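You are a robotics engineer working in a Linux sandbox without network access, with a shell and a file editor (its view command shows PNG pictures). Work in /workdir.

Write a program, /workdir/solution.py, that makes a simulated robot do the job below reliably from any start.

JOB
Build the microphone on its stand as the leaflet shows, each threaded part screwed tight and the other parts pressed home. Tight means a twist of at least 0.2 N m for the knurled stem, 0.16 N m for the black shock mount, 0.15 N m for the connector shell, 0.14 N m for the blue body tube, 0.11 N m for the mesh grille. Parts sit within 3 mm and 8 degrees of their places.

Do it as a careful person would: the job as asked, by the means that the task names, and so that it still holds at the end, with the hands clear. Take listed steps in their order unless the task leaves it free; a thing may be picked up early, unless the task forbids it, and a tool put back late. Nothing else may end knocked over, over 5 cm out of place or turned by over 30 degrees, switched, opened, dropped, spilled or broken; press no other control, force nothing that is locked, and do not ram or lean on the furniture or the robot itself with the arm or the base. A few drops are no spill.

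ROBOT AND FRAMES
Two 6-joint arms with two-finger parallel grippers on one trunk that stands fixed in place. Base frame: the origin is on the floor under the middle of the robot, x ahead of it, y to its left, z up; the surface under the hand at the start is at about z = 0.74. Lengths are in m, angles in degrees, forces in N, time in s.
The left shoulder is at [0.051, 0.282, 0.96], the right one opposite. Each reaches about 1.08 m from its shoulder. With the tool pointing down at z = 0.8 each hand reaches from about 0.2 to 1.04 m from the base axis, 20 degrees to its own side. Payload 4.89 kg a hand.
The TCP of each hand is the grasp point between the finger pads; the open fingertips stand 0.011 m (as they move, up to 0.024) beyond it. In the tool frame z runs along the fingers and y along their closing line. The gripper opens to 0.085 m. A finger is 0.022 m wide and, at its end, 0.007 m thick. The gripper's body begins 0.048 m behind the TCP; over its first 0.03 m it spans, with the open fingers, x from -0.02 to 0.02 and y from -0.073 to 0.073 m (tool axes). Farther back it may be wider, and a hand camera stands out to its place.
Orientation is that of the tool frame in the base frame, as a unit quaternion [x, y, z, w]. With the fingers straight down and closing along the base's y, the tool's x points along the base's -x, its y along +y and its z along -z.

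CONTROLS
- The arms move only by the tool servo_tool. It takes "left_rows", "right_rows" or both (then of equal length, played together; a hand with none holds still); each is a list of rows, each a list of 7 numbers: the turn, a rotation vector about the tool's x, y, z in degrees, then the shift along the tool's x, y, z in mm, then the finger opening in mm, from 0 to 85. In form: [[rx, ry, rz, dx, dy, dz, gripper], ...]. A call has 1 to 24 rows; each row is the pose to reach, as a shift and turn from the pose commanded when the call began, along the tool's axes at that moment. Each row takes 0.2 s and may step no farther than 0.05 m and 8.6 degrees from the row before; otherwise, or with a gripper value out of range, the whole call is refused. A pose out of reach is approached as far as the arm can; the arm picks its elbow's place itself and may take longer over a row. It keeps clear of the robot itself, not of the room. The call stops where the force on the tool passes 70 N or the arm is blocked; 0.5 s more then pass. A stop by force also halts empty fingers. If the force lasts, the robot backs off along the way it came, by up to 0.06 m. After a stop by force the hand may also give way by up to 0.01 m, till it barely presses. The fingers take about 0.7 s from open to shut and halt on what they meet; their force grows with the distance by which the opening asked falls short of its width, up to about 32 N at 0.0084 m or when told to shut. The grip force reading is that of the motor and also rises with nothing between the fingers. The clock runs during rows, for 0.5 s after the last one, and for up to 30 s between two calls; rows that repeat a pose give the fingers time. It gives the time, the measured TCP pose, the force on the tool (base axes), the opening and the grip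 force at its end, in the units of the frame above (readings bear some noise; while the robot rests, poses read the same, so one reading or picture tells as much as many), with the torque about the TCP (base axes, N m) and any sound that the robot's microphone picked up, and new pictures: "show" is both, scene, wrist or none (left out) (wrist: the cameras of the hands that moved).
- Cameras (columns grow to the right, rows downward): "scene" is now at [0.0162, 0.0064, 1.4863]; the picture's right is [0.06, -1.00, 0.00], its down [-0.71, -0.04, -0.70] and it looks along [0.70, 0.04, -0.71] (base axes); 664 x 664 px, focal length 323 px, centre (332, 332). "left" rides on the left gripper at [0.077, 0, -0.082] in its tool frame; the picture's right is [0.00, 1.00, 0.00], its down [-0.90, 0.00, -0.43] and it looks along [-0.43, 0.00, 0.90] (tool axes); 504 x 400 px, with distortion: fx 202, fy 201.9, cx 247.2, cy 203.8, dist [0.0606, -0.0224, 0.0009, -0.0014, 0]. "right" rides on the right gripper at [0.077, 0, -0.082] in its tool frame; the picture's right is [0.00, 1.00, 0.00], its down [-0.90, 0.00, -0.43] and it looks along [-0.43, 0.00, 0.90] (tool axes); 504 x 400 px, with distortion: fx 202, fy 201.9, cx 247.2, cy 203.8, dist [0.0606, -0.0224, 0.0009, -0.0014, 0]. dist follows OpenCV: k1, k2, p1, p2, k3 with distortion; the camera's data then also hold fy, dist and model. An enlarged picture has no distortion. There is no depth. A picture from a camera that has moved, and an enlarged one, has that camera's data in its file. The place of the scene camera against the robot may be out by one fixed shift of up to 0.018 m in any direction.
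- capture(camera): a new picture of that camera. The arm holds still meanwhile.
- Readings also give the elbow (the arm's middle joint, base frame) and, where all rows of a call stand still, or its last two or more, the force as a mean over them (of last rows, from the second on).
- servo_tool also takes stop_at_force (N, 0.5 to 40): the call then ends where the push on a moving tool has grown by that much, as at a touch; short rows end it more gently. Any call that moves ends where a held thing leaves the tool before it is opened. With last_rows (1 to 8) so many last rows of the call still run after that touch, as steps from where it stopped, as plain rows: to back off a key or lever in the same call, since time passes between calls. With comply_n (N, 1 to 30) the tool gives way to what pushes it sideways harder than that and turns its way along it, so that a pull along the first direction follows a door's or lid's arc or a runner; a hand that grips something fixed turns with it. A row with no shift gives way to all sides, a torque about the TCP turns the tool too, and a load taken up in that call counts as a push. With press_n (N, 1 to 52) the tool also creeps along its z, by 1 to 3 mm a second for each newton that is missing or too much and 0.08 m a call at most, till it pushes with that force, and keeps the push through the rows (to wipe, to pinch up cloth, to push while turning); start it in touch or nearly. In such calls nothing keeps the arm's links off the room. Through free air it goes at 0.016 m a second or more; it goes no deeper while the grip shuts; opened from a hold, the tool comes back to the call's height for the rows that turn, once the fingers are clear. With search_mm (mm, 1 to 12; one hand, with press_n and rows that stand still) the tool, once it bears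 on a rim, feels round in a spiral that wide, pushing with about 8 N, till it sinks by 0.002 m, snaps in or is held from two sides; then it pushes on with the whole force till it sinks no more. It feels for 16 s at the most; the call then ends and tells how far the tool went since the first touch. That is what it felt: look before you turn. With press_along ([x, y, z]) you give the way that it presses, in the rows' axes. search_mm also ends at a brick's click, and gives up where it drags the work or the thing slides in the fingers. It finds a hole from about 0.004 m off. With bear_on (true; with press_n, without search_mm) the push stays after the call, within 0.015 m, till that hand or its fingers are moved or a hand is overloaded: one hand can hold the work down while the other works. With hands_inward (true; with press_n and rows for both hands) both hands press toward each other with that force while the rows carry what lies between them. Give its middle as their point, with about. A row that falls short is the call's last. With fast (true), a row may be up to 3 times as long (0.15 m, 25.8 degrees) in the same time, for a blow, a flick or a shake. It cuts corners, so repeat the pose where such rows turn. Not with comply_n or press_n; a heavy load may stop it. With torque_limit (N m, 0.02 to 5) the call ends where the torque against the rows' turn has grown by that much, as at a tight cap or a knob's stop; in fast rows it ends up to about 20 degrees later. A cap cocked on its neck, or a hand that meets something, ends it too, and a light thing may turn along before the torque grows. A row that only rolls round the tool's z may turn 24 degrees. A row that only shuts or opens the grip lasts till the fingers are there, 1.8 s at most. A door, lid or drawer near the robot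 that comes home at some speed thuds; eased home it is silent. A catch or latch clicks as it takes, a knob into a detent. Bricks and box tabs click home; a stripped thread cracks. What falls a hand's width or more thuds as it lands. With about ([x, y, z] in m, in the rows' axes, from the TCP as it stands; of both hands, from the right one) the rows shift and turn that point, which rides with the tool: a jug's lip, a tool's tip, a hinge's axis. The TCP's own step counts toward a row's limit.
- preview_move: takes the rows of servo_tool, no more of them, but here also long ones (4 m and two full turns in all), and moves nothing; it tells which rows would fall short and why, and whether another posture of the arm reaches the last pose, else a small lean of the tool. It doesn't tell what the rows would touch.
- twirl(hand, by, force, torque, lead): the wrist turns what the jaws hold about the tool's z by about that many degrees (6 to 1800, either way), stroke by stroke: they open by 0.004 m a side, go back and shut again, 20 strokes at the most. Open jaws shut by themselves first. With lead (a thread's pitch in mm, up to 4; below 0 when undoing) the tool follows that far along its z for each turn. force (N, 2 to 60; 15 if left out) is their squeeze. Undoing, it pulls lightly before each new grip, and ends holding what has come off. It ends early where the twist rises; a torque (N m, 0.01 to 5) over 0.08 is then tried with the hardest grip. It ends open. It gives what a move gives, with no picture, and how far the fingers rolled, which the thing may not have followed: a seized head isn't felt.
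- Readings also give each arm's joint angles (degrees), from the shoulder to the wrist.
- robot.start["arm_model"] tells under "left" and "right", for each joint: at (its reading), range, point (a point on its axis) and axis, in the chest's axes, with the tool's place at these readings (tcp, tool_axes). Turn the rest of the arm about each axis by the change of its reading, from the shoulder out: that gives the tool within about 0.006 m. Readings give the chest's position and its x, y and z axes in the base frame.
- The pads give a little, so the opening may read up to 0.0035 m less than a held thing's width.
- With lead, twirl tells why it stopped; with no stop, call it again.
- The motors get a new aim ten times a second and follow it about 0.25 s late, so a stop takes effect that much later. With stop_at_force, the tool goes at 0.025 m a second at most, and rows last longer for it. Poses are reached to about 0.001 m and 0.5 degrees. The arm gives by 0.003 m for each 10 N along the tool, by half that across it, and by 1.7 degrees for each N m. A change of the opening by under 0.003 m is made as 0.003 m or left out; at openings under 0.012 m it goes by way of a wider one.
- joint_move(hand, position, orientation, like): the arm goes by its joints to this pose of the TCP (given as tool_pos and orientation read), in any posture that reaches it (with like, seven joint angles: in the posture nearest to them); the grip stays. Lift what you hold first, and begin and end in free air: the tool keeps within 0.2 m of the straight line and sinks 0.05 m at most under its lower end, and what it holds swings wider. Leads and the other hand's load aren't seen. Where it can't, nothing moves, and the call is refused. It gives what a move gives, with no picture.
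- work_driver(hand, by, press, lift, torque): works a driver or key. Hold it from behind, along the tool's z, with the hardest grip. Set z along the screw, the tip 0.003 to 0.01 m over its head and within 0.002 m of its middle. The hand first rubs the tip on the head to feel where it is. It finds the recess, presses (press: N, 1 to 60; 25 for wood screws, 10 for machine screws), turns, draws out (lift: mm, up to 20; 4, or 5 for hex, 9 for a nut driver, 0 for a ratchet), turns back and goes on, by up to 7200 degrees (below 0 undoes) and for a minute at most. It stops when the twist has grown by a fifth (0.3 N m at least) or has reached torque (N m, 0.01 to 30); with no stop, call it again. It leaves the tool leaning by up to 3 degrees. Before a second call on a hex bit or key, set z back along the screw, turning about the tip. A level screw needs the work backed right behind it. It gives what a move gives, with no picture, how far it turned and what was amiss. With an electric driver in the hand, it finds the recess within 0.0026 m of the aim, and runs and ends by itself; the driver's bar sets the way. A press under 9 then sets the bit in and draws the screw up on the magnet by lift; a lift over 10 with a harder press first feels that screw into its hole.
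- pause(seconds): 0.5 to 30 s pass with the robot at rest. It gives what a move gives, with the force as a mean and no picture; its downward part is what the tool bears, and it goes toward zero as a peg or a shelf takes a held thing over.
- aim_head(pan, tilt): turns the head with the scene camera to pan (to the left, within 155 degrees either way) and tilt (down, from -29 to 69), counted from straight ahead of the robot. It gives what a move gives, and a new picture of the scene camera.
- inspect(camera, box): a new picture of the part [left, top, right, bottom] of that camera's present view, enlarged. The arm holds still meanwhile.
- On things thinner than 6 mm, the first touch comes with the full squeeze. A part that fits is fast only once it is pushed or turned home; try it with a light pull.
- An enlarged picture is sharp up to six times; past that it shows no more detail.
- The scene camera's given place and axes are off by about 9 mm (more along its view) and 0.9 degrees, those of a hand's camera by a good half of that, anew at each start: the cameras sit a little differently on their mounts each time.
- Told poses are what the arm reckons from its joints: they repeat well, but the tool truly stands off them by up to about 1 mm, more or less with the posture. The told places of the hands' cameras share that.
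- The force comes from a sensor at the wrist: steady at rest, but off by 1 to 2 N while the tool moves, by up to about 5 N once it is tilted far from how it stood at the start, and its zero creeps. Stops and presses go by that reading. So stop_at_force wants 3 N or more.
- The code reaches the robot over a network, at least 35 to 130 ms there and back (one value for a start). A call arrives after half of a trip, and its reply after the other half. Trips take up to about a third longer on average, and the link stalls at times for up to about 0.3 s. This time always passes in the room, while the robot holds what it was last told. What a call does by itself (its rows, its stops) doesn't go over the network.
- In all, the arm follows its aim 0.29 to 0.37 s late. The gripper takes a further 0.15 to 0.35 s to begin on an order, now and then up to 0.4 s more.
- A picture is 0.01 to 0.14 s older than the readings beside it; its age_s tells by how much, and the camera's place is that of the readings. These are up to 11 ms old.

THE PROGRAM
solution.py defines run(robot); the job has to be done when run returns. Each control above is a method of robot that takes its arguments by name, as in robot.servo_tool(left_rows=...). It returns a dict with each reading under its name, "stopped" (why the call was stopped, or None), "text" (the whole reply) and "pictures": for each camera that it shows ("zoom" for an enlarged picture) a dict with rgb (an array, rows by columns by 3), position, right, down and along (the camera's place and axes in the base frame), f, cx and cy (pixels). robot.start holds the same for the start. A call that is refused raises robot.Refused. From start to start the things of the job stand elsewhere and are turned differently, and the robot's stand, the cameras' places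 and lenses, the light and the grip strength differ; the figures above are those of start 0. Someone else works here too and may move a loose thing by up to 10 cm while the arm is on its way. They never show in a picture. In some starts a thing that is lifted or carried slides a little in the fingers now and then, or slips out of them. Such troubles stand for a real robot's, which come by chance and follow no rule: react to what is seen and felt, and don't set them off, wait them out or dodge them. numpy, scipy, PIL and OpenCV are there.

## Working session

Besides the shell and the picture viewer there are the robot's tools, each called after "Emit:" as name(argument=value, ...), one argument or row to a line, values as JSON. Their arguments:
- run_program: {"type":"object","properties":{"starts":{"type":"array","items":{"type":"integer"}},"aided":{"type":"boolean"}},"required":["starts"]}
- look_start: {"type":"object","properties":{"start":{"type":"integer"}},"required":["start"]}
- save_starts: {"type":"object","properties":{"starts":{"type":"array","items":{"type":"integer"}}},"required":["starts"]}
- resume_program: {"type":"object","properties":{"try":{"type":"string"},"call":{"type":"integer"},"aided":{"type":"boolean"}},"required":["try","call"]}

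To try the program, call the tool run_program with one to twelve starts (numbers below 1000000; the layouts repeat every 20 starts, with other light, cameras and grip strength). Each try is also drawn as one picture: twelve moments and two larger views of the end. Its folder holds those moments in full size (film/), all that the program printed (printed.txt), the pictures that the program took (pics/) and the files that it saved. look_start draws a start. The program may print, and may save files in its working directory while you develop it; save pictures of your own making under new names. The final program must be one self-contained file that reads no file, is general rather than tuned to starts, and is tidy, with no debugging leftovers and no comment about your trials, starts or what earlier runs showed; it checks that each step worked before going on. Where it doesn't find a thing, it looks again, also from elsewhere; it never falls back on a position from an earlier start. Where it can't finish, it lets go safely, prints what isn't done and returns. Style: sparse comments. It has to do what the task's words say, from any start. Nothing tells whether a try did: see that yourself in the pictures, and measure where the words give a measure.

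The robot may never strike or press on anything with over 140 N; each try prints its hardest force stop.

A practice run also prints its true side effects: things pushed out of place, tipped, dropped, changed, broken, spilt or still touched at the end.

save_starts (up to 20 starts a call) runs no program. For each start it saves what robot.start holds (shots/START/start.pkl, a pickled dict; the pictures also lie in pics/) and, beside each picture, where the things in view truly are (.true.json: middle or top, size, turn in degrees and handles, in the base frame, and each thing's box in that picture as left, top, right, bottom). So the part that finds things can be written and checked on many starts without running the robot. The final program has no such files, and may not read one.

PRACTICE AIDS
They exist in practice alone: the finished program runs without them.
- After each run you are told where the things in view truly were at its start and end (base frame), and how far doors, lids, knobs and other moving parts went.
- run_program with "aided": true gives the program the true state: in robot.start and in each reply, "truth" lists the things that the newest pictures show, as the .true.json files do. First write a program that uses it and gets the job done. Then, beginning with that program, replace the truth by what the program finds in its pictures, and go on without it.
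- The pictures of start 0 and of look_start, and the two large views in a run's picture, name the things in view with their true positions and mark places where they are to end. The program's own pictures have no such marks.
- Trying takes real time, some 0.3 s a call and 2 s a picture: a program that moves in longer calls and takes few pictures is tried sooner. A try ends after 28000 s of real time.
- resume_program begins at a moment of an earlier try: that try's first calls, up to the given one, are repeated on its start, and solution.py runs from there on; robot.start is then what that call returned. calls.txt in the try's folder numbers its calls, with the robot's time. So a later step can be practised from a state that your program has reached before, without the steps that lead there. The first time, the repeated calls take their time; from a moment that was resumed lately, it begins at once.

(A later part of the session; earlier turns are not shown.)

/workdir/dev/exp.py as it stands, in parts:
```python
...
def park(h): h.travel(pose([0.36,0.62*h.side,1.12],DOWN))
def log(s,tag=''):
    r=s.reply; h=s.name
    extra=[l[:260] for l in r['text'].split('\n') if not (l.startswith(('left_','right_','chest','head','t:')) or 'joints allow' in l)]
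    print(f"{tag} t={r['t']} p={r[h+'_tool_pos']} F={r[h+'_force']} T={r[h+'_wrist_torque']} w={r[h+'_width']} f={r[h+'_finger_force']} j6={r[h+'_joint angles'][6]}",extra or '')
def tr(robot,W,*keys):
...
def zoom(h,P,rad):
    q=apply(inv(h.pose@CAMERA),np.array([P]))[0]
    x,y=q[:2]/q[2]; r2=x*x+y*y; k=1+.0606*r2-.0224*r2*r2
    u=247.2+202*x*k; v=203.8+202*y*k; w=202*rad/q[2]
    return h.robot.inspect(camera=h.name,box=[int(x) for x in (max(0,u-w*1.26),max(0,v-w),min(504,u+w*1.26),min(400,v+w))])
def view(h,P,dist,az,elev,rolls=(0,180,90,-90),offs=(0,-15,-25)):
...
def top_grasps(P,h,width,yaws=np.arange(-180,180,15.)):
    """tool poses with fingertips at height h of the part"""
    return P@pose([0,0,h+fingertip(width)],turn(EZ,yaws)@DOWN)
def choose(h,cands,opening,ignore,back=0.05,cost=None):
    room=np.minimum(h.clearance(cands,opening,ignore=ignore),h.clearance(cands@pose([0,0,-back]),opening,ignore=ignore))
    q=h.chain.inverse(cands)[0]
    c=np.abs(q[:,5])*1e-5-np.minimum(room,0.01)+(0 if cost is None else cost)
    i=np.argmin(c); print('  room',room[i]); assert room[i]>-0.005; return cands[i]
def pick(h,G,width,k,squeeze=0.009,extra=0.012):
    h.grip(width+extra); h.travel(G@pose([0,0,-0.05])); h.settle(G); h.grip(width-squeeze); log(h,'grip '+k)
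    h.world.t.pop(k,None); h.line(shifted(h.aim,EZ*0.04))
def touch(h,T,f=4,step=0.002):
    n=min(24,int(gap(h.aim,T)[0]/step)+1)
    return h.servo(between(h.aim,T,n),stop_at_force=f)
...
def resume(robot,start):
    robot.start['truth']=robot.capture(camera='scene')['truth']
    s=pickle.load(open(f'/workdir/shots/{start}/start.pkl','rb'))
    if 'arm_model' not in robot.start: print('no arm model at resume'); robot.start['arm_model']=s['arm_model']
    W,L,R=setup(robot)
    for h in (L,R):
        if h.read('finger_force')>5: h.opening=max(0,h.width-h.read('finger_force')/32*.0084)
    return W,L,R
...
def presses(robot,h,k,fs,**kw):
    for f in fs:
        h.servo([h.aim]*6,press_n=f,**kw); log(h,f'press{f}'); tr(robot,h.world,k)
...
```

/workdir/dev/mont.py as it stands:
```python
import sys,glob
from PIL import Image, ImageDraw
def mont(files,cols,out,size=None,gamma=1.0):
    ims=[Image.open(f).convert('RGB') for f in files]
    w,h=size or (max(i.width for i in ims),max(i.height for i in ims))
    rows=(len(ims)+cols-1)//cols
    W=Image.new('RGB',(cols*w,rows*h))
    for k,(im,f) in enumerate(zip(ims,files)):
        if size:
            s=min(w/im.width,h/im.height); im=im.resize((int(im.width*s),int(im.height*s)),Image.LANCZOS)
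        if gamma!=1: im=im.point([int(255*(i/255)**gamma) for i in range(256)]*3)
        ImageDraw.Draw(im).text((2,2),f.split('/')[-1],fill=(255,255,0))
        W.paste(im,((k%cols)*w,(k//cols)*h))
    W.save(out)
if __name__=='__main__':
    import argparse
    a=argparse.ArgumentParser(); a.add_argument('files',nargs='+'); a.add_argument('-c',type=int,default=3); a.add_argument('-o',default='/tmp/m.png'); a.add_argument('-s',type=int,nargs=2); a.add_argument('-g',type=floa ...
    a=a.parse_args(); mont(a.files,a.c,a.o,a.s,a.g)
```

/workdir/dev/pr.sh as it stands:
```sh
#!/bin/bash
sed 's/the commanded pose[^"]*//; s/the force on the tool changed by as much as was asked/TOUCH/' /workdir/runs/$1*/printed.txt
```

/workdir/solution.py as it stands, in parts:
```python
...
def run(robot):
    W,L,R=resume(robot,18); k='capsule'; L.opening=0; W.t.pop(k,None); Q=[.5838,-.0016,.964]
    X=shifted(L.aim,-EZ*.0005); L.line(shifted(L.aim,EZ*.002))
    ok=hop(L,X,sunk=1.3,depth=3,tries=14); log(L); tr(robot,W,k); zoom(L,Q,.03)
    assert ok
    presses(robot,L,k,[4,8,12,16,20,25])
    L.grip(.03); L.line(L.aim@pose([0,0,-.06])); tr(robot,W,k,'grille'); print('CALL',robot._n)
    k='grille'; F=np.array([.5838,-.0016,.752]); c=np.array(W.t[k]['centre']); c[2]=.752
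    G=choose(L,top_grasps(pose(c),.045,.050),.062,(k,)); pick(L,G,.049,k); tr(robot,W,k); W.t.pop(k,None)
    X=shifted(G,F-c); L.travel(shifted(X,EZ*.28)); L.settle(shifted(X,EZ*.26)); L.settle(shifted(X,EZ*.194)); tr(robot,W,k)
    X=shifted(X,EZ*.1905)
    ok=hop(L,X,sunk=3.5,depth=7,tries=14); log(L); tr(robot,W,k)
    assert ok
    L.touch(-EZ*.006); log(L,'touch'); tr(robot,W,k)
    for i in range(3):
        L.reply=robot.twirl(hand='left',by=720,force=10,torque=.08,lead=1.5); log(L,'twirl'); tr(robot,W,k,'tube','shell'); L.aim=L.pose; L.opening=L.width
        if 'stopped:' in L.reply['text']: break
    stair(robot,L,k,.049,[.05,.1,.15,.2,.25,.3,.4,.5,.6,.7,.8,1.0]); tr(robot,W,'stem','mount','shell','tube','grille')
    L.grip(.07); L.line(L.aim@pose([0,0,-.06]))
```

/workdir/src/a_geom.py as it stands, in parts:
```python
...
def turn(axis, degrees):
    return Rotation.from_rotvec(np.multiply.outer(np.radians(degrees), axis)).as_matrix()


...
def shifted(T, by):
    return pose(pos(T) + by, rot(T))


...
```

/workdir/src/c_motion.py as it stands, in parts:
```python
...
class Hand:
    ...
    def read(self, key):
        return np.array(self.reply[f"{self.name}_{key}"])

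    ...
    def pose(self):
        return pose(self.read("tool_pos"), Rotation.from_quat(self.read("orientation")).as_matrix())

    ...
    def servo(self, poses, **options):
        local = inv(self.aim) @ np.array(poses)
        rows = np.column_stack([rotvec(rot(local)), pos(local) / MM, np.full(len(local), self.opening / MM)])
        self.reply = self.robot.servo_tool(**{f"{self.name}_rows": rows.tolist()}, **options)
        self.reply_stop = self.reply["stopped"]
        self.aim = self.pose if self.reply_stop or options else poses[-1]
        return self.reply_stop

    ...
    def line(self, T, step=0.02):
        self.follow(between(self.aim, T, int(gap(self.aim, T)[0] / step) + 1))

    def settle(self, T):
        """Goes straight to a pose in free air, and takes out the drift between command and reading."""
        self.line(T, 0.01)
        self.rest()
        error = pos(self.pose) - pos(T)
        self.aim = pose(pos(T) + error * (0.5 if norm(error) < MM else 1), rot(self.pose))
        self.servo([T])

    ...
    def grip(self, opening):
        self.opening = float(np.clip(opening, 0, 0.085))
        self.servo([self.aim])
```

Emit:
resume_program(
  try="032_start18",
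  call=539,
  aided=true,
)

```text
start 18: the program crashed; ended at 1220 s after 32 calls; force stops 0; side effects: studio mic capsule is still touched; picture: runs/033_start18/film.png
truly, at the start (base frame, m): heavy round stand foot middle [0.584, -0.002, 0.772], turned -90.0 degrees; red rubber damper middle [0.401, -0.035, 0.757], turned 9.0 degrees; knurled stem middle [0.562, 0.279, 0.765], turned -149.0 degrees; black shock mount middle [0.478, 0.254, 0.767], turned -167.0 degrees; connector shell middle [0.496, 0.352, 0.774], turned 5.0 degrees; copper output transformer middle [0.61, 0.348, 0.764], turned 25.0 degrees; green circuit board middle [0.425, -0.35, 0.757], turned -72.0 degrees; blue body tube middle [0.578, -0.161, 0.776], turned 96.0 degrees; cream capsule deck middle [0.719, -0.333, 0.766], turned -37.0 degrees; gold microphone capsule middle [0.58, -0.308, 0.758], turned 107.0 degrees; mesh grille middle [0.632, -0.365, 0.777], turned -175.0 degrees; pop screen middle [0.467, -0.301, 0.878], turned -90.0 degrees; microphone work board middle [0.659, -0.002, 0.754], turned -90.0 degrees; microphone leaflet middle [0.82, -0.003, 0.885], turned -90.0 degrees
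truly, at the end (base frame, m): heavy round stand foot middle [0.584, -0.002, 0.772], turned -90.0 degrees; red rubber damper middle [0.585, -0.002, 0.777], turned 1.0 degrees; knurled stem middle [0.584, -0.002, 0.801], turned 7.0 degrees; black shock mount middle [0.584, -0.002, 0.826], turned -174.0 degrees; connector shell middle [0.584, -0.002, 0.847], turned -4.0 degrees; blue body tube middle [0.584, -0.002, 0.897], turned -16.0 degrees; cream capsule deck middle [0.584, -0.002, 0.949], turned -38.0 degrees; gold microphone capsule middle [0.583, -0.001, 0.984], turned 90.0 degrees; mesh grille middle [0.439, -0.131, 0.788], turned 165.0 degrees; pop screen middle [0.467, -0.301, 0.878], turned -90.0 degrees; microphone work board middle [0.659, -0.002, 0.754], turned -90.0 degrees; microphone leaflet middle [0.82, -0.003, 0.885], turned -90.0 degrees
  hop [0. 0.] landed [-0.2 -1.1 -1.2] S [-0.7 -0.8  1.2]
  hop [0. 0.] landed [-0.4  0.4  0.1] S [-0.8  0.2  0.8]
  hop [ 0.1 -0.1] landed [-0.2 -0.8  0.9] S [-0.3 -0.5  1.1]
  hop [0.2 0. ] landed [-0.1  0.5  0.2] S [-0.8 -0.3  0.9]
  hop [ 0.2 -0.1] landed [-0.2 -0.2  0.6] S [-0.8 -0.8  0.7]
  hop [0.5 0. ] landed [ 0.3 -0.3  0.6] S [-1.4 -0.6 -0.4]
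  hop [0.6 0.3] landed [0.8 0.2 0.6] S [-0.9  0.2  0. ]
  hop [-0.8 -0.2] landed [-0.4 -0.5  0.5] S [-0.3 -1.   0.1]
  hop [0.4 0.6] landed [ 0.6  0.7 -0.2] S [-0.6  0.1  0.5]
  hop [-0.9  0. ] landed [-0.3 -0.2 -0.1] S [-0.4 -1.6  0.5]
  hop [-0.9  0. ] landed [-0.2 -0.4 -0.7] S [-0.3 -0.7  1.1]
  hop [-0.9  0. ] landed [-0.2 -0.5 -1. ] S [-0.9 -1.2  0.6]
  hop [-0.9  0. ] landed [-0.3 -0.5  0.5] S [ 0.3 -0.3  0.5]
  hop [-0.9  0.1] landed [-0.5 -0.2  0.6] S [-0.3 -1.5  0.5]
 t=1219.6 p=[0.5834, -0.0012, 1.0048] F=[-0.3, -1.5, 0.5] T=[0.0, -0.1, 0.02] w=0.0089 f=38.1 j6=-62.7 ["stopped in row 10 (left hand): the force on the tool changed by as much as was asked; the commanded pose now lies on the row's line, as far along as the tool got"]
   truth capsule ([0.583, -0.001, 0.984], 90.0, 1, [0.963, 1.006])
Traceback (most recent call last):
  File "solution.py", line 7, in run
    assert ok
           ^^
AssertionError
```

```bash
cd /workdir; dev/pr.sh 033 | head -50 | cut -c1-220; tail -1 runs/033_start18/calls.txt
```

```text
  hop [0. 0.] landed [-0.2 -1.1 -1.2] S [-0.7 -0.8  1.2]
  hop [0. 0.] landed [-0.4  0.4  0.1] S [-0.8  0.2  0.8]
  hop [ 0.1 -0.1] landed [-0.2 -0.8  0.9] S [-0.3 -0.5  1.1]
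  hop [0.2 0. ] landed [-0.1  0.5  0.2] S [-0.8 -0.3  0.9]
  hop [ 0.2 -0.1] landed [-0.2 -0.2  0.6] S [-0.8 -0.8  0.7]
  hop [0.5 0. ] landed [ 0.3 -0.3  0.6] S [-1.4 -0.6 -0.4]
  hop [0.6 0.3] landed [0.8 0.2 0.6] S [-0.9  0.2  0. ]
  hop [-0.8 -0.2] landed [-0.4 -0.5  0.5] S [-0.3 -1.   0.1]
  hop [0.4 0.6] landed [ 0.6  0.7 -0.2] S [-0.6  0.1  0.5]
  hop [-0.9  0. ] landed [-0.3 -0.2 -0.1] S [-0.4 -1.6  0.5]
  hop [-0.9  0. ] landed [-0.2 -0.4 -0.7] S [-0.3 -0.7  1.1]
  hop [-0.9  0. ] landed [-0.2 -0.5 -1. ] S [-0.9 -1.2  0.6]
  hop [-0.9  0. ] landed [-0.3 -0.5  0.5] S [ 0.3 -0.3  0.5]
  hop [-0.9  0.1] landed [-0.5 -0.2  0.6] S [-0.3 -1.5  0.5]
 t=1219.6 p=[0.5834, -0.0012, 1.0048] F=[-0.3, -1.5, 0.5] T=[0.0, -0.1, 0.02] w=0.0089 f=38.1 j6=-62.7 ["stopped in row 10 (left hand): TOUCH; "]
   truth capsule ([0.583, -0.001, 0.984], 90.0, 1, [0.963, 1.006])
Traceback (most recent call last):
  File "solution.py", line 7, in run
    assert ok
           ^^
AssertionError
571 1219.7 s inspect
```

```bash
cd /workdir; python - <<'E'
s=open('solution.py').read()
a=s.index("    X=shifted(L.aim,-EZ*.0005)"); b=s.index("    presses(")
s=s[:a]+"    L.servo([L.aim]*2,press_n=10,search_mm=2); log(L,'search'); tr(robot,W,k)\n"+s[b:]
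s=s.replace("[4,8,12,16,20,25]","[12,16,20,25]")
open('solution.py','w').write(s)
E
```

```text
(no output)
```

Emit:
resume_program(
  try="033_start18",
  call=571,
  aided=true,
)

```text
start 18: the program ran to its end; ended at 1442 s after 107 calls; force stops 0; side effects: none; picture: runs/034_start18/film.png
truly, at the start (base frame, m): heavy round stand foot middle [0.584, -0.002, 0.772], turned -90.0 degrees; red rubber damper middle [0.401, -0.035, 0.757], turned 9.0 degrees; knurled stem middle [0.562, 0.279, 0.765], turned -149.0 degrees; black shock mount middle [0.478, 0.254, 0.767], turned -167.0 degrees; connector shell middle [0.496, 0.352, 0.774], turned 5.0 degrees; copper output transformer middle [0.61, 0.348, 0.764], turned 25.0 degrees; green circuit board middle [0.425, -0.35, 0.757], turned -72.0 degrees; blue body tube middle [0.578, -0.161, 0.776], turned 96.0 degrees; cream capsule deck middle [0.719, -0.333, 0.766], turned -37.0 degrees; gold microphone capsule middle [0.58, -0.308, 0.758], turned 107.0 degrees; mesh grille middle [0.632, -0.365, 0.777], turned -175.0 degrees; pop screen middle [0.467, -0.301, 0.878], turned -90.0 degrees; microphone work board middle [0.659, -0.002, 0.754], turned -90.0 degrees; microphone leaflet middle [0.82, -0.003, 0.885], turned -90.0 degrees
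truly, at the end (base frame, m): heavy round stand foot middle [0.584, -0.002, 0.772], turned -91.0 degrees; red rubber damper middle [0.585, -0.002, 0.777], turned 1.0 degrees; knurled stem middle [0.584, -0.002, 0.801], turned -3.0 degrees; black shock mount middle [0.584, -0.002, 0.826], turned 176.0 degrees; connector shell middle [0.584, -0.002, 0.847], turned -14.0 degrees; blue body tube middle [0.584, -0.002, 0.897], turned -28.0 degrees; cream capsule deck middle [0.584, -0.002, 0.949], turned -50.0 degrees; gold microphone capsule middle [0.584, -0.002, 0.976], turned 78.0 degrees; mesh grille middle [0.584, -0.002, 0.969], turned 153.0 degrees; pop screen middle [0.467, -0.301, 0.878], turned -90.0 degrees; microphone leaflet middle [0.82, -0.003, 0.885], turned -90.0 degrees; microphone work board middle [0.659, -0.002, 0.754], turned -90.0 degrees
 ([0.583, -0.002, 0.972], 165.0, 0, [0.936, 1.008])
touch t=1277.8 p=[0.5842, -0.0021, 1.0014] F=[-0.2, -0.5, 1.6] T=[0.04, -0.09, 0.01] w=0.0502 f=34.6 j6=-17.7 ["stopped in row 6 (left hand): the force on the tool changed by as much as was asked; the commanded pose now lies on the row's line, as far along as the tool got"]
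   truth grille ([0.584, -0.002, 0.972], 165.0, 0, [0.936, 1.008])
twirl t=1329.5 p=[0.5835, -0.0015, 1.0008] F=[-0.6, 0.0, -0.4] T=[0.03, -0.09, 0.0] w=0.0739 f=0.0 j6=-18.1 ['fingers rolled: 720.0', 'strokes: 6']
   truth grille ([0.584, -0.002, 0.97], 165.0, 0, [0.934, 1.006])
   truth tube ([0.584, -0.002, 0.897], -16.0, 0, [0.853, 0.94])
   truth shell ([0.584, -0.002, 0.847], -4.0, 0, [0.825, 0.869])
twirl t=1367.9 p=[0.5834, -0.0015, 1.0005] F=[-1.0, 0.4, 0.9] T=[-0.03, -0.15, 0.01] w=0.0739 f=0.0 j6=-3.7 ['fingers rolled: 335.0', 'strokes: 5', 'stopped: the twist at the wrist rose to the torque asked for']
   truth grille ([0.584, -0.002, 0.969], 178.0, 0, [0.933, 1.005])
   truth tube ([0.584, -0.002, 0.897], -16.0, 0, [0.853, 0.94])
   truth shell ([0.584, -0.002, 0.847], -4.0, 0, [0.825, 0.869])
lim 0.05 stopped=True dj=-0.7 tz=-0.12 yaw=177.0 z=[0.933, 1.005] foot=-90.0 f=37.7 []
lim 0.1 stopped=True dj=-0.7 tz=-0.11 yaw=176.0 z=[0.933, 1.005] foot=-90.0 f=37.6 []
lim 0.15 stopped=True dj=-1.1 tz=-0.13 yaw=175.0 z=[0.933, 1.005] foot=-90.0 f=38.0 []
lim 0.2 stopped=True dj=-4.3 tz=0.07 yaw=171.0 z=[0.933, 1.005] foot=-90.0 f=37.5 []
lim 0.25 stopped=True dj=-8.2 tz=0.09 yaw=163.0 z=[0.933, 1.005] foot=-90.0 f=38.0 []
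lim 0.3 stopped=True dj=-0.4 tz=-0.02 yaw=163.0 z=[0.933, 1.005] foot=-90.0 f=38.4 []
lim 0.4 stopped=True dj=-0.5 tz=-0.01 yaw=163.0 z=[0.933, 1.005] foot=-90.0 f=38.3 []
lim 0.5 stopped=True dj=-1.0 tz=-0.08 yaw=162.0 z=[0.933, 1.005] foot=-90.0 f=37.5 []
lim 0.6 stopped=True dj=-1.3 tz=0.09 yaw=162.0 z=[0.933, 1.005] foot=-90.0 f=38.1 []
lim 0.7 stopped=True dj=-2.2 tz=0.05 yaw=161.0 z=[0.933, 1.005] foot=-90.0 f=38.1 []
lim 0.8 stopped=True dj=-5.7 tz=-0.07 yaw=158.0 z=[0.933, 1.005] foot=-90.0 f=37.8 []
lim 1.0 stopped=True dj=-11.4 tz=0.0 yaw=153.0 z=[0.933, 1.005] foot=-91.0 f=38.0 []
   truth stem ([0.584, -0.002, 0.801], -3.0, 0, [0.782, 0.82])
   truth mount ([0.584, -0.002, 0.826], 176.0, 0, [0.81, 0.841])
   truth shell ([0.584, -0.002, 0.847], -14.0, 0, [0.825, 0.869])
   truth tube ([0.584, -0.002, 0.897], -28.0, 0, [0.853, 0.94])
   truth grille ([0.584, -0.002, 0.969], 153.0, 0, [0.933, 1.005])
```

```bash
cd /workdir; dev/pr.sh 034 | head -32 | cut -c1-320; tail -1 runs/034_start18/calls.txt; grep twirl runs/034_start18/calls.txt | tail -3
```

```text
search t=1232.8 p=[0.5841, -0.0008, 0.9974] F=[-2.1, -1.5, 1.7] T=[0.0, -0.15, 0.02] w=0.0089 f=38.1 j6=-63.3 ['the left tool went since the first touch: [0.0004, 0.0001, -0.0051]', 'heard: snap', 'stopped in row 2 (left hand): it sank and bears again, or is held from two sides; 
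   truth capsule ([0.584, -0.001, 0.977], 90.0, 2, [0.955, 0.998])
press12 t=1234.7 p=[0.5841, -0.0013, 0.9961] F=[-2.6, 0.1, 12.8] T=[0.09, -0.09, 0.03] w=0.0089 f=37.6 j6=-63.3 
   truth capsule ([0.584, -0.001, 0.976], 90.0, 2, [0.954, 0.997])
press16 t=1236.6 p=[0.5841, -0.0014, 0.9961] F=[-2.5, 0.4, 15.2] T=[0.1, 0.01, 0.03] w=0.0089 f=37.7 j6=-63.2 
   truth capsule ([0.584, -0.001, 0.976], 90.0, 2, [0.954, 0.997])
press20 t=1238.5 p=[0.5842, -0.0014, 0.996] F=[-3.1, 0.7, 19.2] T=[0.12, 0.01, 0.01] w=0.0089 f=37.9 j6=-63.2 
   truth capsule ([0.584, -0.001, 0.976], 90.0, 2, [0.954, 0.997])
press25 t=1240.3 p=[0.5842, -0.0014, 0.996] F=[-3.9, 0.8, 24.6] T=[0.13, 0.01, 0.02] w=0.0089 f=37.5 j6=-63.3 
   truth capsule ([0.584, -0.001, 0.976], 90.0, 2, [0.954, 0.997])
   truth capsule ([0.584, -0.001, 0.976], 90.0, 1, [0.954, 0.997])
   truth grille ([0.439, -0.131, 0.788], 165.0, 0, [0.752, 0.824])
CALL 15
  room 0.03710680339929011
grip grille t=1253.8 p=[0.4394, -0.1313, 0.8178] F=[-0.8, 0.7, 0.5] T=[-0.09, -0.05, 0.0] w=0.0502 f=34.3 j6=-1.1 
   truth grille ([0.439, -0.131, 0.828], 165.0, 0, [0.792, 0.864])
   truth grille ([0.583, -0.001, 0.982], 165.0, 0, [0.946, 1.018])
  hop [0. 0.] landed [0.2 0.2 0.5] S [-0.4  0.1  1.1]
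  hop [-0.2 -0.3] landed [ 0.3 -0.4 -7.1] S [ 0.4 -1.   0.5]
 t=1276.1 p=[0.5841, -0.002, 1.0014] F=[0.4, -1.0, 0.5] T=[-0.01, -0.09, 0.02] w=0.0502 f=34.3 j6=-17.7 ["stopped in row 5 (left hand): TOUCH; "]
   truth grille ([0.583, -0.002, 0.972], 165.0, 0, [0.936, 1.008])
touch t=1277.8 p=[0.5842, -0.0021, 1.0014] F=[-0.2, -0.5, 1.6] T=[0.04, -0.09, 0.01] w=0.0502 f=34.6 j6=-17.7 ["stopped in row 6 (left hand): TOUCH; "]
   truth grille ([0.584, -0.002, 0.972], 165.0, 0, [0.936, 1.008])
twirl t=1329.5 p=[0.5835, -0.0015, 1.0008] F=[-0.6, 0.0, -0.4] T=[0.03, -0.09, 0.0] w=0.0739 f=0.0 j6=-18.1 ['fingers rolled: 720.0', 'strokes: 6']
   truth grille ([0.584, -0.002, 0.97], 165.0, 0, [0.934, 1.006])
   truth tube ([0.584, -0.002, 0.897], -16.0, 0, [0.853, 0.94])
   truth shell ([0.584, -0.002, 0.847], -4.0, 0, [0.825, 0.869])
twirl t=1367.9 p=[0.5834, -0.0015, 1.0005] F=[-1.0, 0.4, 0.9] T=[-0.03, -0.15, 0.01] w=0.0739 f=0.0 j6=-3.7 ['fingers rolled: 335.0', 'strokes: 5', 'stopped: the twist at the wrist rose to the torque asked for']
   truth grille ([0.584, -0.002, 0.969], 178.0, 0, [0.933, 1.005])
   truth tube ([0.584, -0.002, 0.897], -16.0, 0, [0.853, 0.94])
   truth shell ([0.584, -0.002, 0.847], -4.0, 0, [0.825, 0.869])
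lim 0.05 stopped=True dj=-0.7 tz=-0.12 yaw=177.0 z=[0.933, 1.005] foot=-90.0 f=37.7 []
678 1442.2 s servo_tool
421 998.4 s twirl
610 1329.5 s twirl
612 1367.9 s twirl
```

```bash
cd /workdir
cat > solution.py <<'E'
import sys; sys.path.insert(0,'/workdir/dev')
from exp import *
def run(robot):
    W,L,R=resume(robot,18); k='pop'; park(L); tr(robot,W,k,'foot')
    t=W.t[k]; c=np.array(t['centre']); c[2]=.754
    G=choose(R,top_grasps(pose(c),.228,.010,np.array([0.,180])+t['yaw']),.03,(k,)); pick(R,G,.010,k,extra=.02); log(R,'lifted'); tr(robot,W,k); W.t.pop(k,None)
    R.load=np.array([[0,0,z,.012] for z in np.arange(.03,.25,.02)]); 
    S=np.array([.519,-.0005,.789]); X=pose(S,turn(EZ,-1))@pose(-c)@G
    R.line(shifted(R.aim,EZ*.03)); R.load=np.zeros((0,4)); R.line(shifted(X,[-.03,-.05,.03])); R.line(shifted(X,EZ*.02)); R.settle(shifted(X,EZ*.003)); tr(robot,W,k); W.t.pop(k,None)
    for az,el in ((100,12),(140,12),(120,40)):
        if view(L,S,.16,az,el): zoom(L,S,.025)
    print('CALL',robot._n,pos(X))
E
```

```text
(no output)
```

Emit:
resume_program(
  try="034_start18",
  call=678,
  aided=true,
)

```text
start 18: the program ran to its end; ended at 1488 s after 30 calls; force stops 0; side effects: studio mic screen is still touched; picture: runs/035_start18/film.png
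truly, at the start (base frame, m): heavy round stand foot middle [0.584, -0.002, 0.772], turned -90.0 degrees; red rubber damper middle [0.401, -0.035, 0.757], turned 9.0 degrees; knurled stem middle [0.562, 0.279, 0.765], turned -149.0 degrees; black shock mount middle [0.478, 0.254, 0.767], turned -167.0 degrees; connector shell middle [0.496, 0.352, 0.774], turned 5.0 degrees; copper output transformer middle [0.61, 0.348, 0.764], turned 25.0 degrees; green circuit board middle [0.425, -0.35, 0.757], turned -72.0 degrees; blue body tube middle [0.578, -0.161, 0.776], turned 96.0 degrees; cream capsule deck middle [0.719, -0.333, 0.766], turned -37.0 degrees; gold microphone capsule middle [0.58, -0.308, 0.758], turned 107.0 degrees; mesh grille middle [0.632, -0.365, 0.777], turned -175.0 degrees; pop screen middle [0.467, -0.301, 0.878], turned -90.0 degrees; microphone work board middle [0.659, -0.002, 0.754], turned -90.0 degrees; microphone leaflet middle [0.82, -0.003, 0.885], turned -90.0 degrees
truly, at the end (base frame, m): heavy round stand foot middle [0.584, -0.002, 0.772], turned -91.0 degrees; red rubber damper middle [0.585, -0.002, 0.777], turned 1.0 degrees; black shock mount middle [0.584, -0.002, 0.826], turned 176.0 degrees; connector shell middle [0.584, -0.002, 0.847], turned -14.0 degrees; blue body tube middle [0.584, -0.002, 0.897], turned -28.0 degrees; cream capsule deck middle [0.584, -0.002, 0.949], turned -50.0 degrees; gold microphone capsule middle [0.584, -0.002, 0.976], turned 78.0 degrees; mesh grille middle [0.584, -0.002, 0.969], turned 153.0 degrees; pop screen middle [0.519, -0.001, 0.916], turned -91.0 degrees; microphone work board middle [0.659, -0.002, 0.754], turned -90.0 degrees; microphone leaflet middle [0.82, -0.003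, 0.885], turned -90.0 degrees
   truth pop ([0.467, -0.301, 0.878], -90.0, 0, [0.754, 1.002])
   truth foot ([0.584, -0.002, 0.772], -91.0, 0, [0.752, 0.793])
  room 0.04
grip pop t=1458.3 p=[0.4674, -0.3011, 1.0068] F=[0.5, -0.6, 1.6] T=[0.07, 0.05, 0.01] w=0.0116 f=37.9 j6=88.0 
lifted t=1459.6 p=[0.4669, -0.301, 1.0463] F=[0.5, -1.0, -0.1] T=[0.14, 0.07, -0.02] w=0.0116 f=38.6 j6=88.0 
   truth pop ([0.466, -0.301, 0.918], -90.0, 0, [0.794, 1.042])
   truth pop ([0.518, -0.001, 0.916], -91.0, 0, [0.792, 1.04])
CALL 31 [ 0.519  -0.0005  1.0413]
```

```bash
cd /workdir; python dev/mont.py $(ls runs/035_start18/pics/*zoom.png) -c 4 -g 0.5 -o /tmp/m1.png; tail -1 runs/035_start18/calls.txt
```

```text
708 1487.7 s inspect
```

```bash
cd /workdir; ls runs | tail -2; ls runs/035_start18/pics/*zoom.png
```

```text
034_start18
035_start18
runs/035_start18/pics/769_zoom.png
runs/035_start18/pics/772_zoom.png
runs/035_start18/pics/776_zoom.png
```

View /tmp/m1.png

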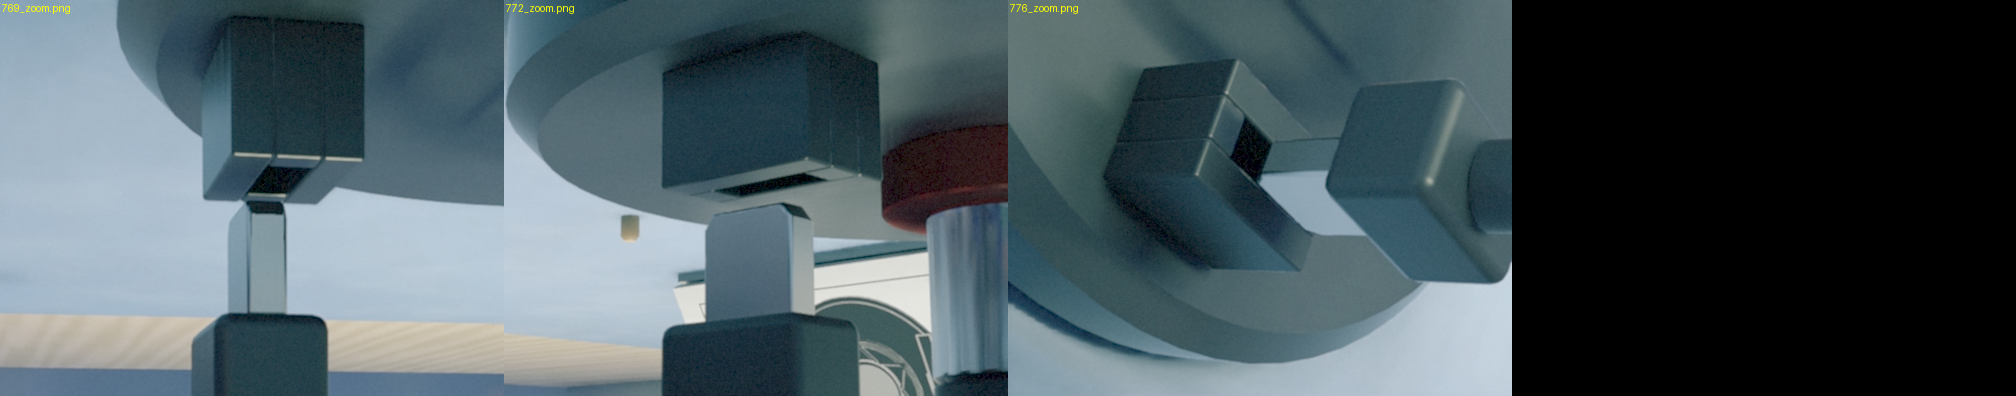

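```bash
cd /workdir; cat > solution.py <<'E'
import sys; sys.path.insert(0,'/workdir/dev')
from exp import *
def run(robot):
    W,L,R=resume(robot,18); k='pop'; R.opening=0; S=np.array([.519,-.0005,.789])
    R.touch(-EZ*.007,force=4); log(R,'touch'); tr(robot,W,k); zoom(L,S,.025)
    R.servo([R.aim]*2,press_n=10,search_mm=3); log(R,'search'); tr(robot,W,k); zoom(L,S,.025)
    presses(robot,R,k,[10,14,18,22,26]); zoom(L,S,.025)
    R.grip(.035); R.line(R.aim@pose([0,0,-.06])); tr(robot,W,k); park(R); park(L); robot.inspect(camera='scene',box=[270,250,400,420])
E
```

```text
(no output)
```

Emit:
resume_program(
  try="035_start18",
  call=708,
  aided=true,
)

```text
start 18: the program ran to its end; ended at 1538 s after 26 calls; force stops 0; side effects: none; picture: runs/036_start18/film.png
truly, at the start (base frame, m): heavy round stand foot middle [0.584, -0.002, 0.772], turned -90.0 degrees; red rubber damper middle [0.401, -0.035, 0.757], turned 9.0 degrees; knurled stem middle [0.562, 0.279, 0.765], turned -149.0 degrees; black shock mount middle [0.478, 0.254, 0.767], turned -167.0 degrees; connector shell middle [0.496, 0.352, 0.774], turned 5.0 degrees; copper output transformer middle [0.61, 0.348, 0.764], turned 25.0 degrees; green circuit board middle [0.425, -0.35, 0.757], turned -72.0 degrees; blue body tube middle [0.578, -0.161, 0.776], turned 96.0 degrees; cream capsule deck middle [0.719, -0.333, 0.766], turned -37.0 degrees; gold microphone capsule middle [0.58, -0.308, 0.758], turned 107.0 degrees; mesh grille middle [0.632, -0.365, 0.777], turned -175.0 degrees; pop screen middle [0.467, -0.301, 0.878], turned -90.0 degrees; microphone work board middle [0.659, -0.002, 0.754], turned -90.0 degrees; microphone leaflet middle [0.82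, -0.003, 0.885], turned -90.0 degrees
truly, at the end (base frame, m): heavy round stand foot middle [0.584, -0.002, 0.772], turned -91.0 degrees; red rubber damper middle [0.585, -0.002, 0.777], turned 1.0 degrees; knurled stem middle [0.584, -0.002, 0.801], turned -3.0 degrees; black shock mount middle [0.584, -0.002, 0.826], turned 176.0 degrees; connector shell middle [0.584, -0.002, 0.847], turned -14.0 degrees; blue body tube middle [0.584, -0.002, 0.897], turned -28.0 degrees; mesh grille middle [0.584, -0.002, 0.969], turned 153.0 degrees; pop screen middle [0.521, -0.001, 0.899], turned -90.0 degrees
touch t=1492.1 p=[0.5187, -0.0009, 1.0409] F=[1.1, -0.9, 2.0] T=[0.13, 0.14, -0.01] w=0.0116 f=37.7 j6=121.1 ["stopped in row 19 (right hand): the force on the tool changed by as much as was asked; the commanded pose now lies on the row's line, as far along as the tool got"]
   truth pop ([0.519, -0.001, 0.912], -91.0, 0, [0.788, 1.036])
search t=1509.4 p=[0.5193, -0.003, 1.0407] F=[1.1, 0.1, 8.6] T=[0.43, 0.17, -0.01] w=0.0116 f=37.7 j6=121.4 ['the right tool went since the first touch: [0.0005, -0.0024, -0.0002]']
   truth pop ([0.519, -0.002, 0.912], -92.0, 1, [0.788, 1.036])
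press10 t=1511.4 p=[0.5191, -0.0033, 1.0407] F=[1.1, 1.4, 8.9] T=[0.22, 0.25, -0.01] w=0.0116 f=37.6 j6=120.5 
   truth pop ([0.519, -0.002, 0.912], -91.0, 1, [0.788, 1.037])
press14 t=1513.3 p=[0.5195, -0.0032, 1.0406] F=[0.4, 0.9, 13.6] T=[0.17, 0.24, -0.02] w=0.0116 f=37.9 j6=120.6 
   truth pop ([0.519, -0.002, 0.912], -91.0, 1, [0.788, 1.036])
press18 t=1515.2 p=[0.5191, -0.003, 1.0406] F=[0.7, 0.3, 17.6] T=[0.17, 0.27, -0.01] w=0.0116 f=37.4 j6=120.6 
   truth pop ([0.519, -0.002, 0.912], -91.0, 1, [0.788, 1.036])
press22 t=1517.0 p=[0.5192, -0.0033, 1.0406] F=[1.7, 0.0, 21.2] T=[0.14, 0.22, -0.01] w=0.0116 f=37.4 j6=120.6 
   truth pop ([0.519, -0.002, 0.912], -91.0, 1, [0.788, 1.036])
press26 t=1518.9 p=[0.5193, -0.0031, 1.0406] F=[1.2, 0.0, 25.4] T=[0.06, 0.24, -0.01] w=0.0116 f=38.1 j6=120.6 
   truth pop ([0.519, -0.002, 0.912], -91.0, 1, [0.788, 1.036])
   truth pop ([0.523, -0.001, 0.9], -90.0, 0, [0.776, 1.024])
```

```bash
cd /workdir; python dev/mont.py $(ls runs/036_start18/pics/*zoom.png | tail -4) -c 4 -s 500 500 -g 0.5 -o /tmp/m1.png; tail -1 runs/036_start18/calls.txt
```

```text
734 1537.6 s inspect
```

View /tmp/m1.png

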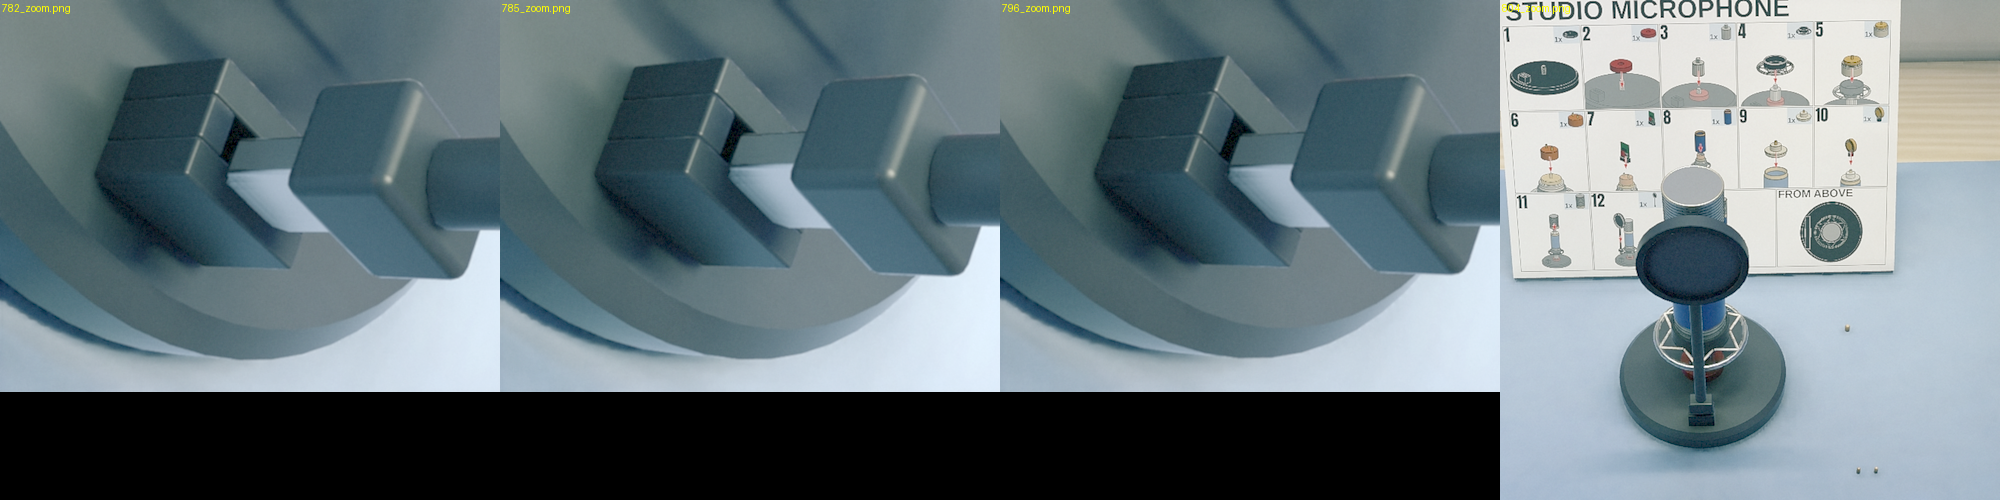

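```bash
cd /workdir
python - <<'E'
import json,glob,numpy as np,pickle
from PIL import Image
ims=[]
other={}
for n in range(20):
    th={}
    for f in glob.glob(f'shots/{n}/pics/*.true.json'):
        for t in json.load(open(f))['things']: th[t['name']]=t
    b=th['microphone work board']; a=np.radians(b['yaw']); R=np.array([[np.cos(a),np.sin(a)],[-np.sin(a),np.cos(a)]])
    loc=lambda t: (R@(np.array(t['centre'][:2])-b['centre'][:2])).round(3)
    s=pickle.load(open(f'shots/{n}/start.pkl','rb'))
    print(n,b['centre'][:2],b['yaw'],'leaf',loc(th['microphone leaflet']),th['microphone leaflet']['yaw'],'pop',loc(th['pop screen']),th['pop screen']['yaw'],'foot',loc(th['heavy round stand foot']),'chest',s['chest position'],'tz',s['left_tool_pos'][2],s['right_tool_pos'][2])
    for k,t in th.items():
        if not any(w in k for w in 'foot damper stem mount shell transformer circuit tube deck capsule grille pop microphone'.split()): other.setdefault(k,[]).append((n,loc(t).tolist(),t['size'],t['foot_top_z']))
    im=Image.open(f'shots/{n}/pics/000_scene.png'); x0,y0,x1,y1=b['box']; cx,cy=(x0+x1)//2,(y0+y1)//2
    ims.append(im.crop((cx-250,cy-160,cx+250,cy+130)))
for k,v in other.items(): print(k,len(v),v[:2])
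W=Image.new('RGB',(2000,1450))
for i,im in enumerate(ims): W.paste(im,(i%4*500,i//4*290))
W.save('/tmp/m1.png')
E
```

```text
0 [0.718, 0.035] -91.0 leaf [0.001 0.162] -91.0 pop [ 0.299 -0.192] -91.0 foot [ 0.025 -0.093] chest [0.0001, -0.0001, 0.96] tz 1.0309 1.0679
1 [0.625, -0.018] -92.0 leaf [-0.002  0.162] -92.0 pop [ 0.302 -0.188] -92.0 foot [-0.015 -0.112] chest [-0.0001, 0.0001, 0.96] tz 1.0776 1.0451
2 [0.638, 0.009] -94.0 leaf [-0.     0.161] -94.0 pop [ 0.3  -0.19] -94.0 foot [ 0.017 -0.151] chest [-0.0001, 0.0002, 0.96] tz 1.0321 1.0684
3 [0.702, 0.049] -90.0 leaf [-0.001  0.162] -90.0 pop [ 0.301 -0.189] -90.0 foot [-0.021 -0.192] chest [-0.0001, 0.0, 0.9602] tz 1.0183 1.0347Traceback (most recent call last):
  File "<stdin>", line 12, in <module>
KeyError: 'microphone leaflet'
```

View /tmp/m1.png

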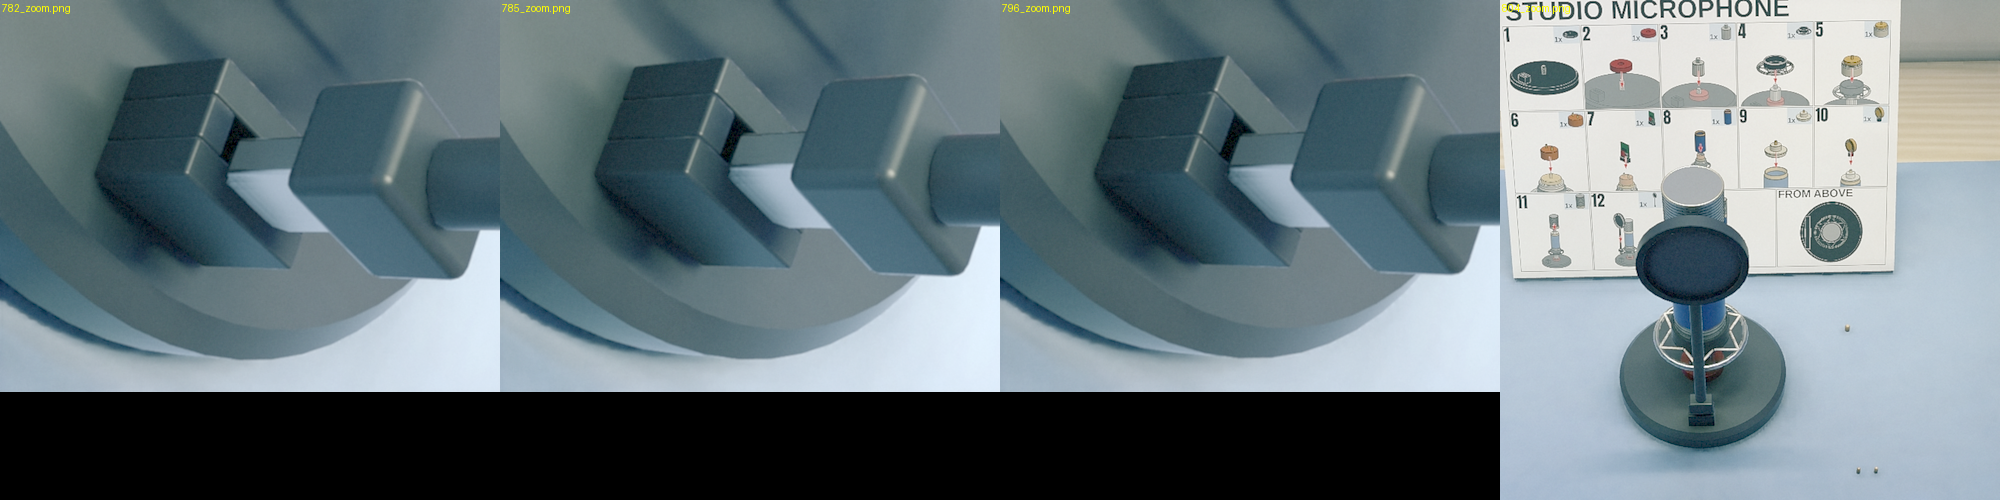

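```bash
cd /workdir; rm /tmp/m1.png; python - <<'E'
import json,glob,numpy as np,pickle
from PIL import Image
ims=[]
other={}
for n in range(20):
    th={}
    for f in glob.glob(f'shots/{n}/pics/*.true.json'):
        for t in json.load(open(f))['things']: th[t['name']]=t
    b=th['microphone work board']; a=np.radians(b['yaw']); R=np.array([[np.cos(a),np.sin(a)],[-np.sin(a),np.cos(a)]])
    loc=lambda t: t and (R@(np.array(t['centre'][:2])-b['centre'][:2])).round(3).tolist()
    s=pickle.load(open(f'shots/{n}/start.pkl','rb'))
    print(n,b['centre'][:2],b['yaw'],'leaf',loc(th.get('microphone leaflet')),'pop',loc(th.get('pop screen')),'foot',loc(th['heavy round stand foot']),'tz',s['left_tool_pos'][2],s['right_tool_pos'][2],s['head pan, tilt'])
    for k,t in th.items():
        if not any(w in k for w in 'foot damper stem mount shell transformer circuit tube deck capsule grille pop microphone'.split()): other.setdefault(k,[]).append((n,loc(t),t['size'][:2],t['foot_top_z'][1]))
    im=Image.open(f'shots/{n}/pics/000_scene.png'); x0,y0,x1,y1=b['box']; cx,cy=(x0+x1)//2,(y0+y1)//2
    ims.append(im.crop((cx-250,cy-160,cx+250,cy+130)))
for k,v in other.items(): print(k,len(v),v[:1])
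W=Image.new('RGB',(2000,1450))
for i,im in enumerate(ims): W.paste(im,(i%4*500,i//4*290))
W.save('/tmp/m1.png')
E
```

```text
0 [0.718, 0.035] -91.0 leaf [0.001, 0.162] pop [0.299, -0.192] foot [0.025, -0.093] tz 1.0309 1.0679 [3.6, 45.6]
1 [0.625, -0.018] -92.0 leaf [-0.002, 0.162] pop [0.302, -0.188] foot [-0.015, -0.112] tz 1.0776 1.0451 [-3.5, 53.6]
2 [0.638, 0.009] -94.0 leaf [-0.0, 0.161] pop [0.3, -0.19] foot [0.017, -0.151] tz 1.0321 1.0684 [-3.9, 55.1]
3 [0.702, 0.049] -90.0 leaf [-0.001, 0.162] pop [0.301, -0.189] foot [-0.021, -0.192] tz 1.0183 1.0347 [2.3, 51.4]
4 [0.857, -0.022] -89.0 leaf None pop [0.299, -0.192] foot [-0.0, -0.075] tz 1.0 1.0496 [-0.8, 44.9]
5 [0.568, 0.028] -92.0 leaf [-0.001, 0.161] pop [0.302, -0.189] foot [0.001, -0.075] tz 1.0438 1.0396 [1.5, 68.2]
6 [0.61, -0.112] -91.0 leaf [0.0, 0.162] pop [0.299, -0.19] foot [0.0, -0.075] tz 1.0945 1.0873 [-12.3, 54.9]
7 [0.528, -0.068] -87.0 leaf [-0.002, 0.162] pop [0.301, -0.188] foot [0.048, -0.139] tz 1.0247 1.0571 [-9.7, 58.7]
8 [0.528, -0.162] -87.0 leaf [-0.001, 0.162] pop [0.301, -0.189] foot [-0.009, -0.134] tz 1.0946 0.9977 [-18.2, 56.3]
9 [0.698, 0.04] -90.0 leaf [0.0, 0.162] pop [0.3, -0.19] foot [-0.0, -0.075] tz 1.0484 1.0668 [-1.1, 53.1]
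10 [0.657, -0.013] -89.0 leaf [0.001, 0.162] pop [0.3, -0.191] foot [-0.002, -0.163] tz 1.0572 1.0564 [-2.2, 44.1]
11 [0.548, -0.16] -90.0 leaf [0.0, 0.162] pop [0.3, -0.19] foot [-0.025, -0.057] tz 1.0453 1.0965 [-16.6, 54.4]
12 [0.704, -0.047] -90.0 leaf [0.0, 0.162] pop [0.299, -0.191] foot [-0.0, -0.075] tz 1.0382 1.0016 [-8.7, 46.5]
13 [0.666, 0.036] -90.0 leaf [-0.001, 0.162] pop [0.301, -0.187] foot [-0.012, -0.052] tz 0.9981 1.0315 [2.4, 48.6]
14 [0.676, -0.107] -90.0 leaf None pop [0.3, -0.19] foot [0.013, -0.187] tz 1.104 1.0152 [-13.7, 52.3]
15 [0.557, 0.04] -89.0 leaf [0.001, 0.161] pop [0.3, -0.191] foot [0.001, -0.075] tz 1.0351 1.0506 [0.7, 56.0]
16 [0.573, -0.048] -92.0 leaf [0.0, 0.162] pop [0.301, -0.19] foot [-0.024, -0.17] tz 1.0921 0.9974 [-4.6, 55.0]
17 [0.558, -0.063] -90.0 leaf [0.0, 0.162] pop [0.301, -0.189] foot [0.052, -0.197] tz 1.1008 1.0607 [-10.2, 60.9]
18 [0.659, -0.002] -90.0 leaf [0.001, 0.161] pop [0.299, -0.192] foot [-0.0, -0.075] tz 1.0701 1.0987 [-2.0, 44.7]
19 [0.648, -0.01] -90.0 leaf [0.0, 0.162] pop [0.3, -0.19] foot [-0.08, -0.041] tz 0.9996 1.0923 [-3.4, 57.4]
```

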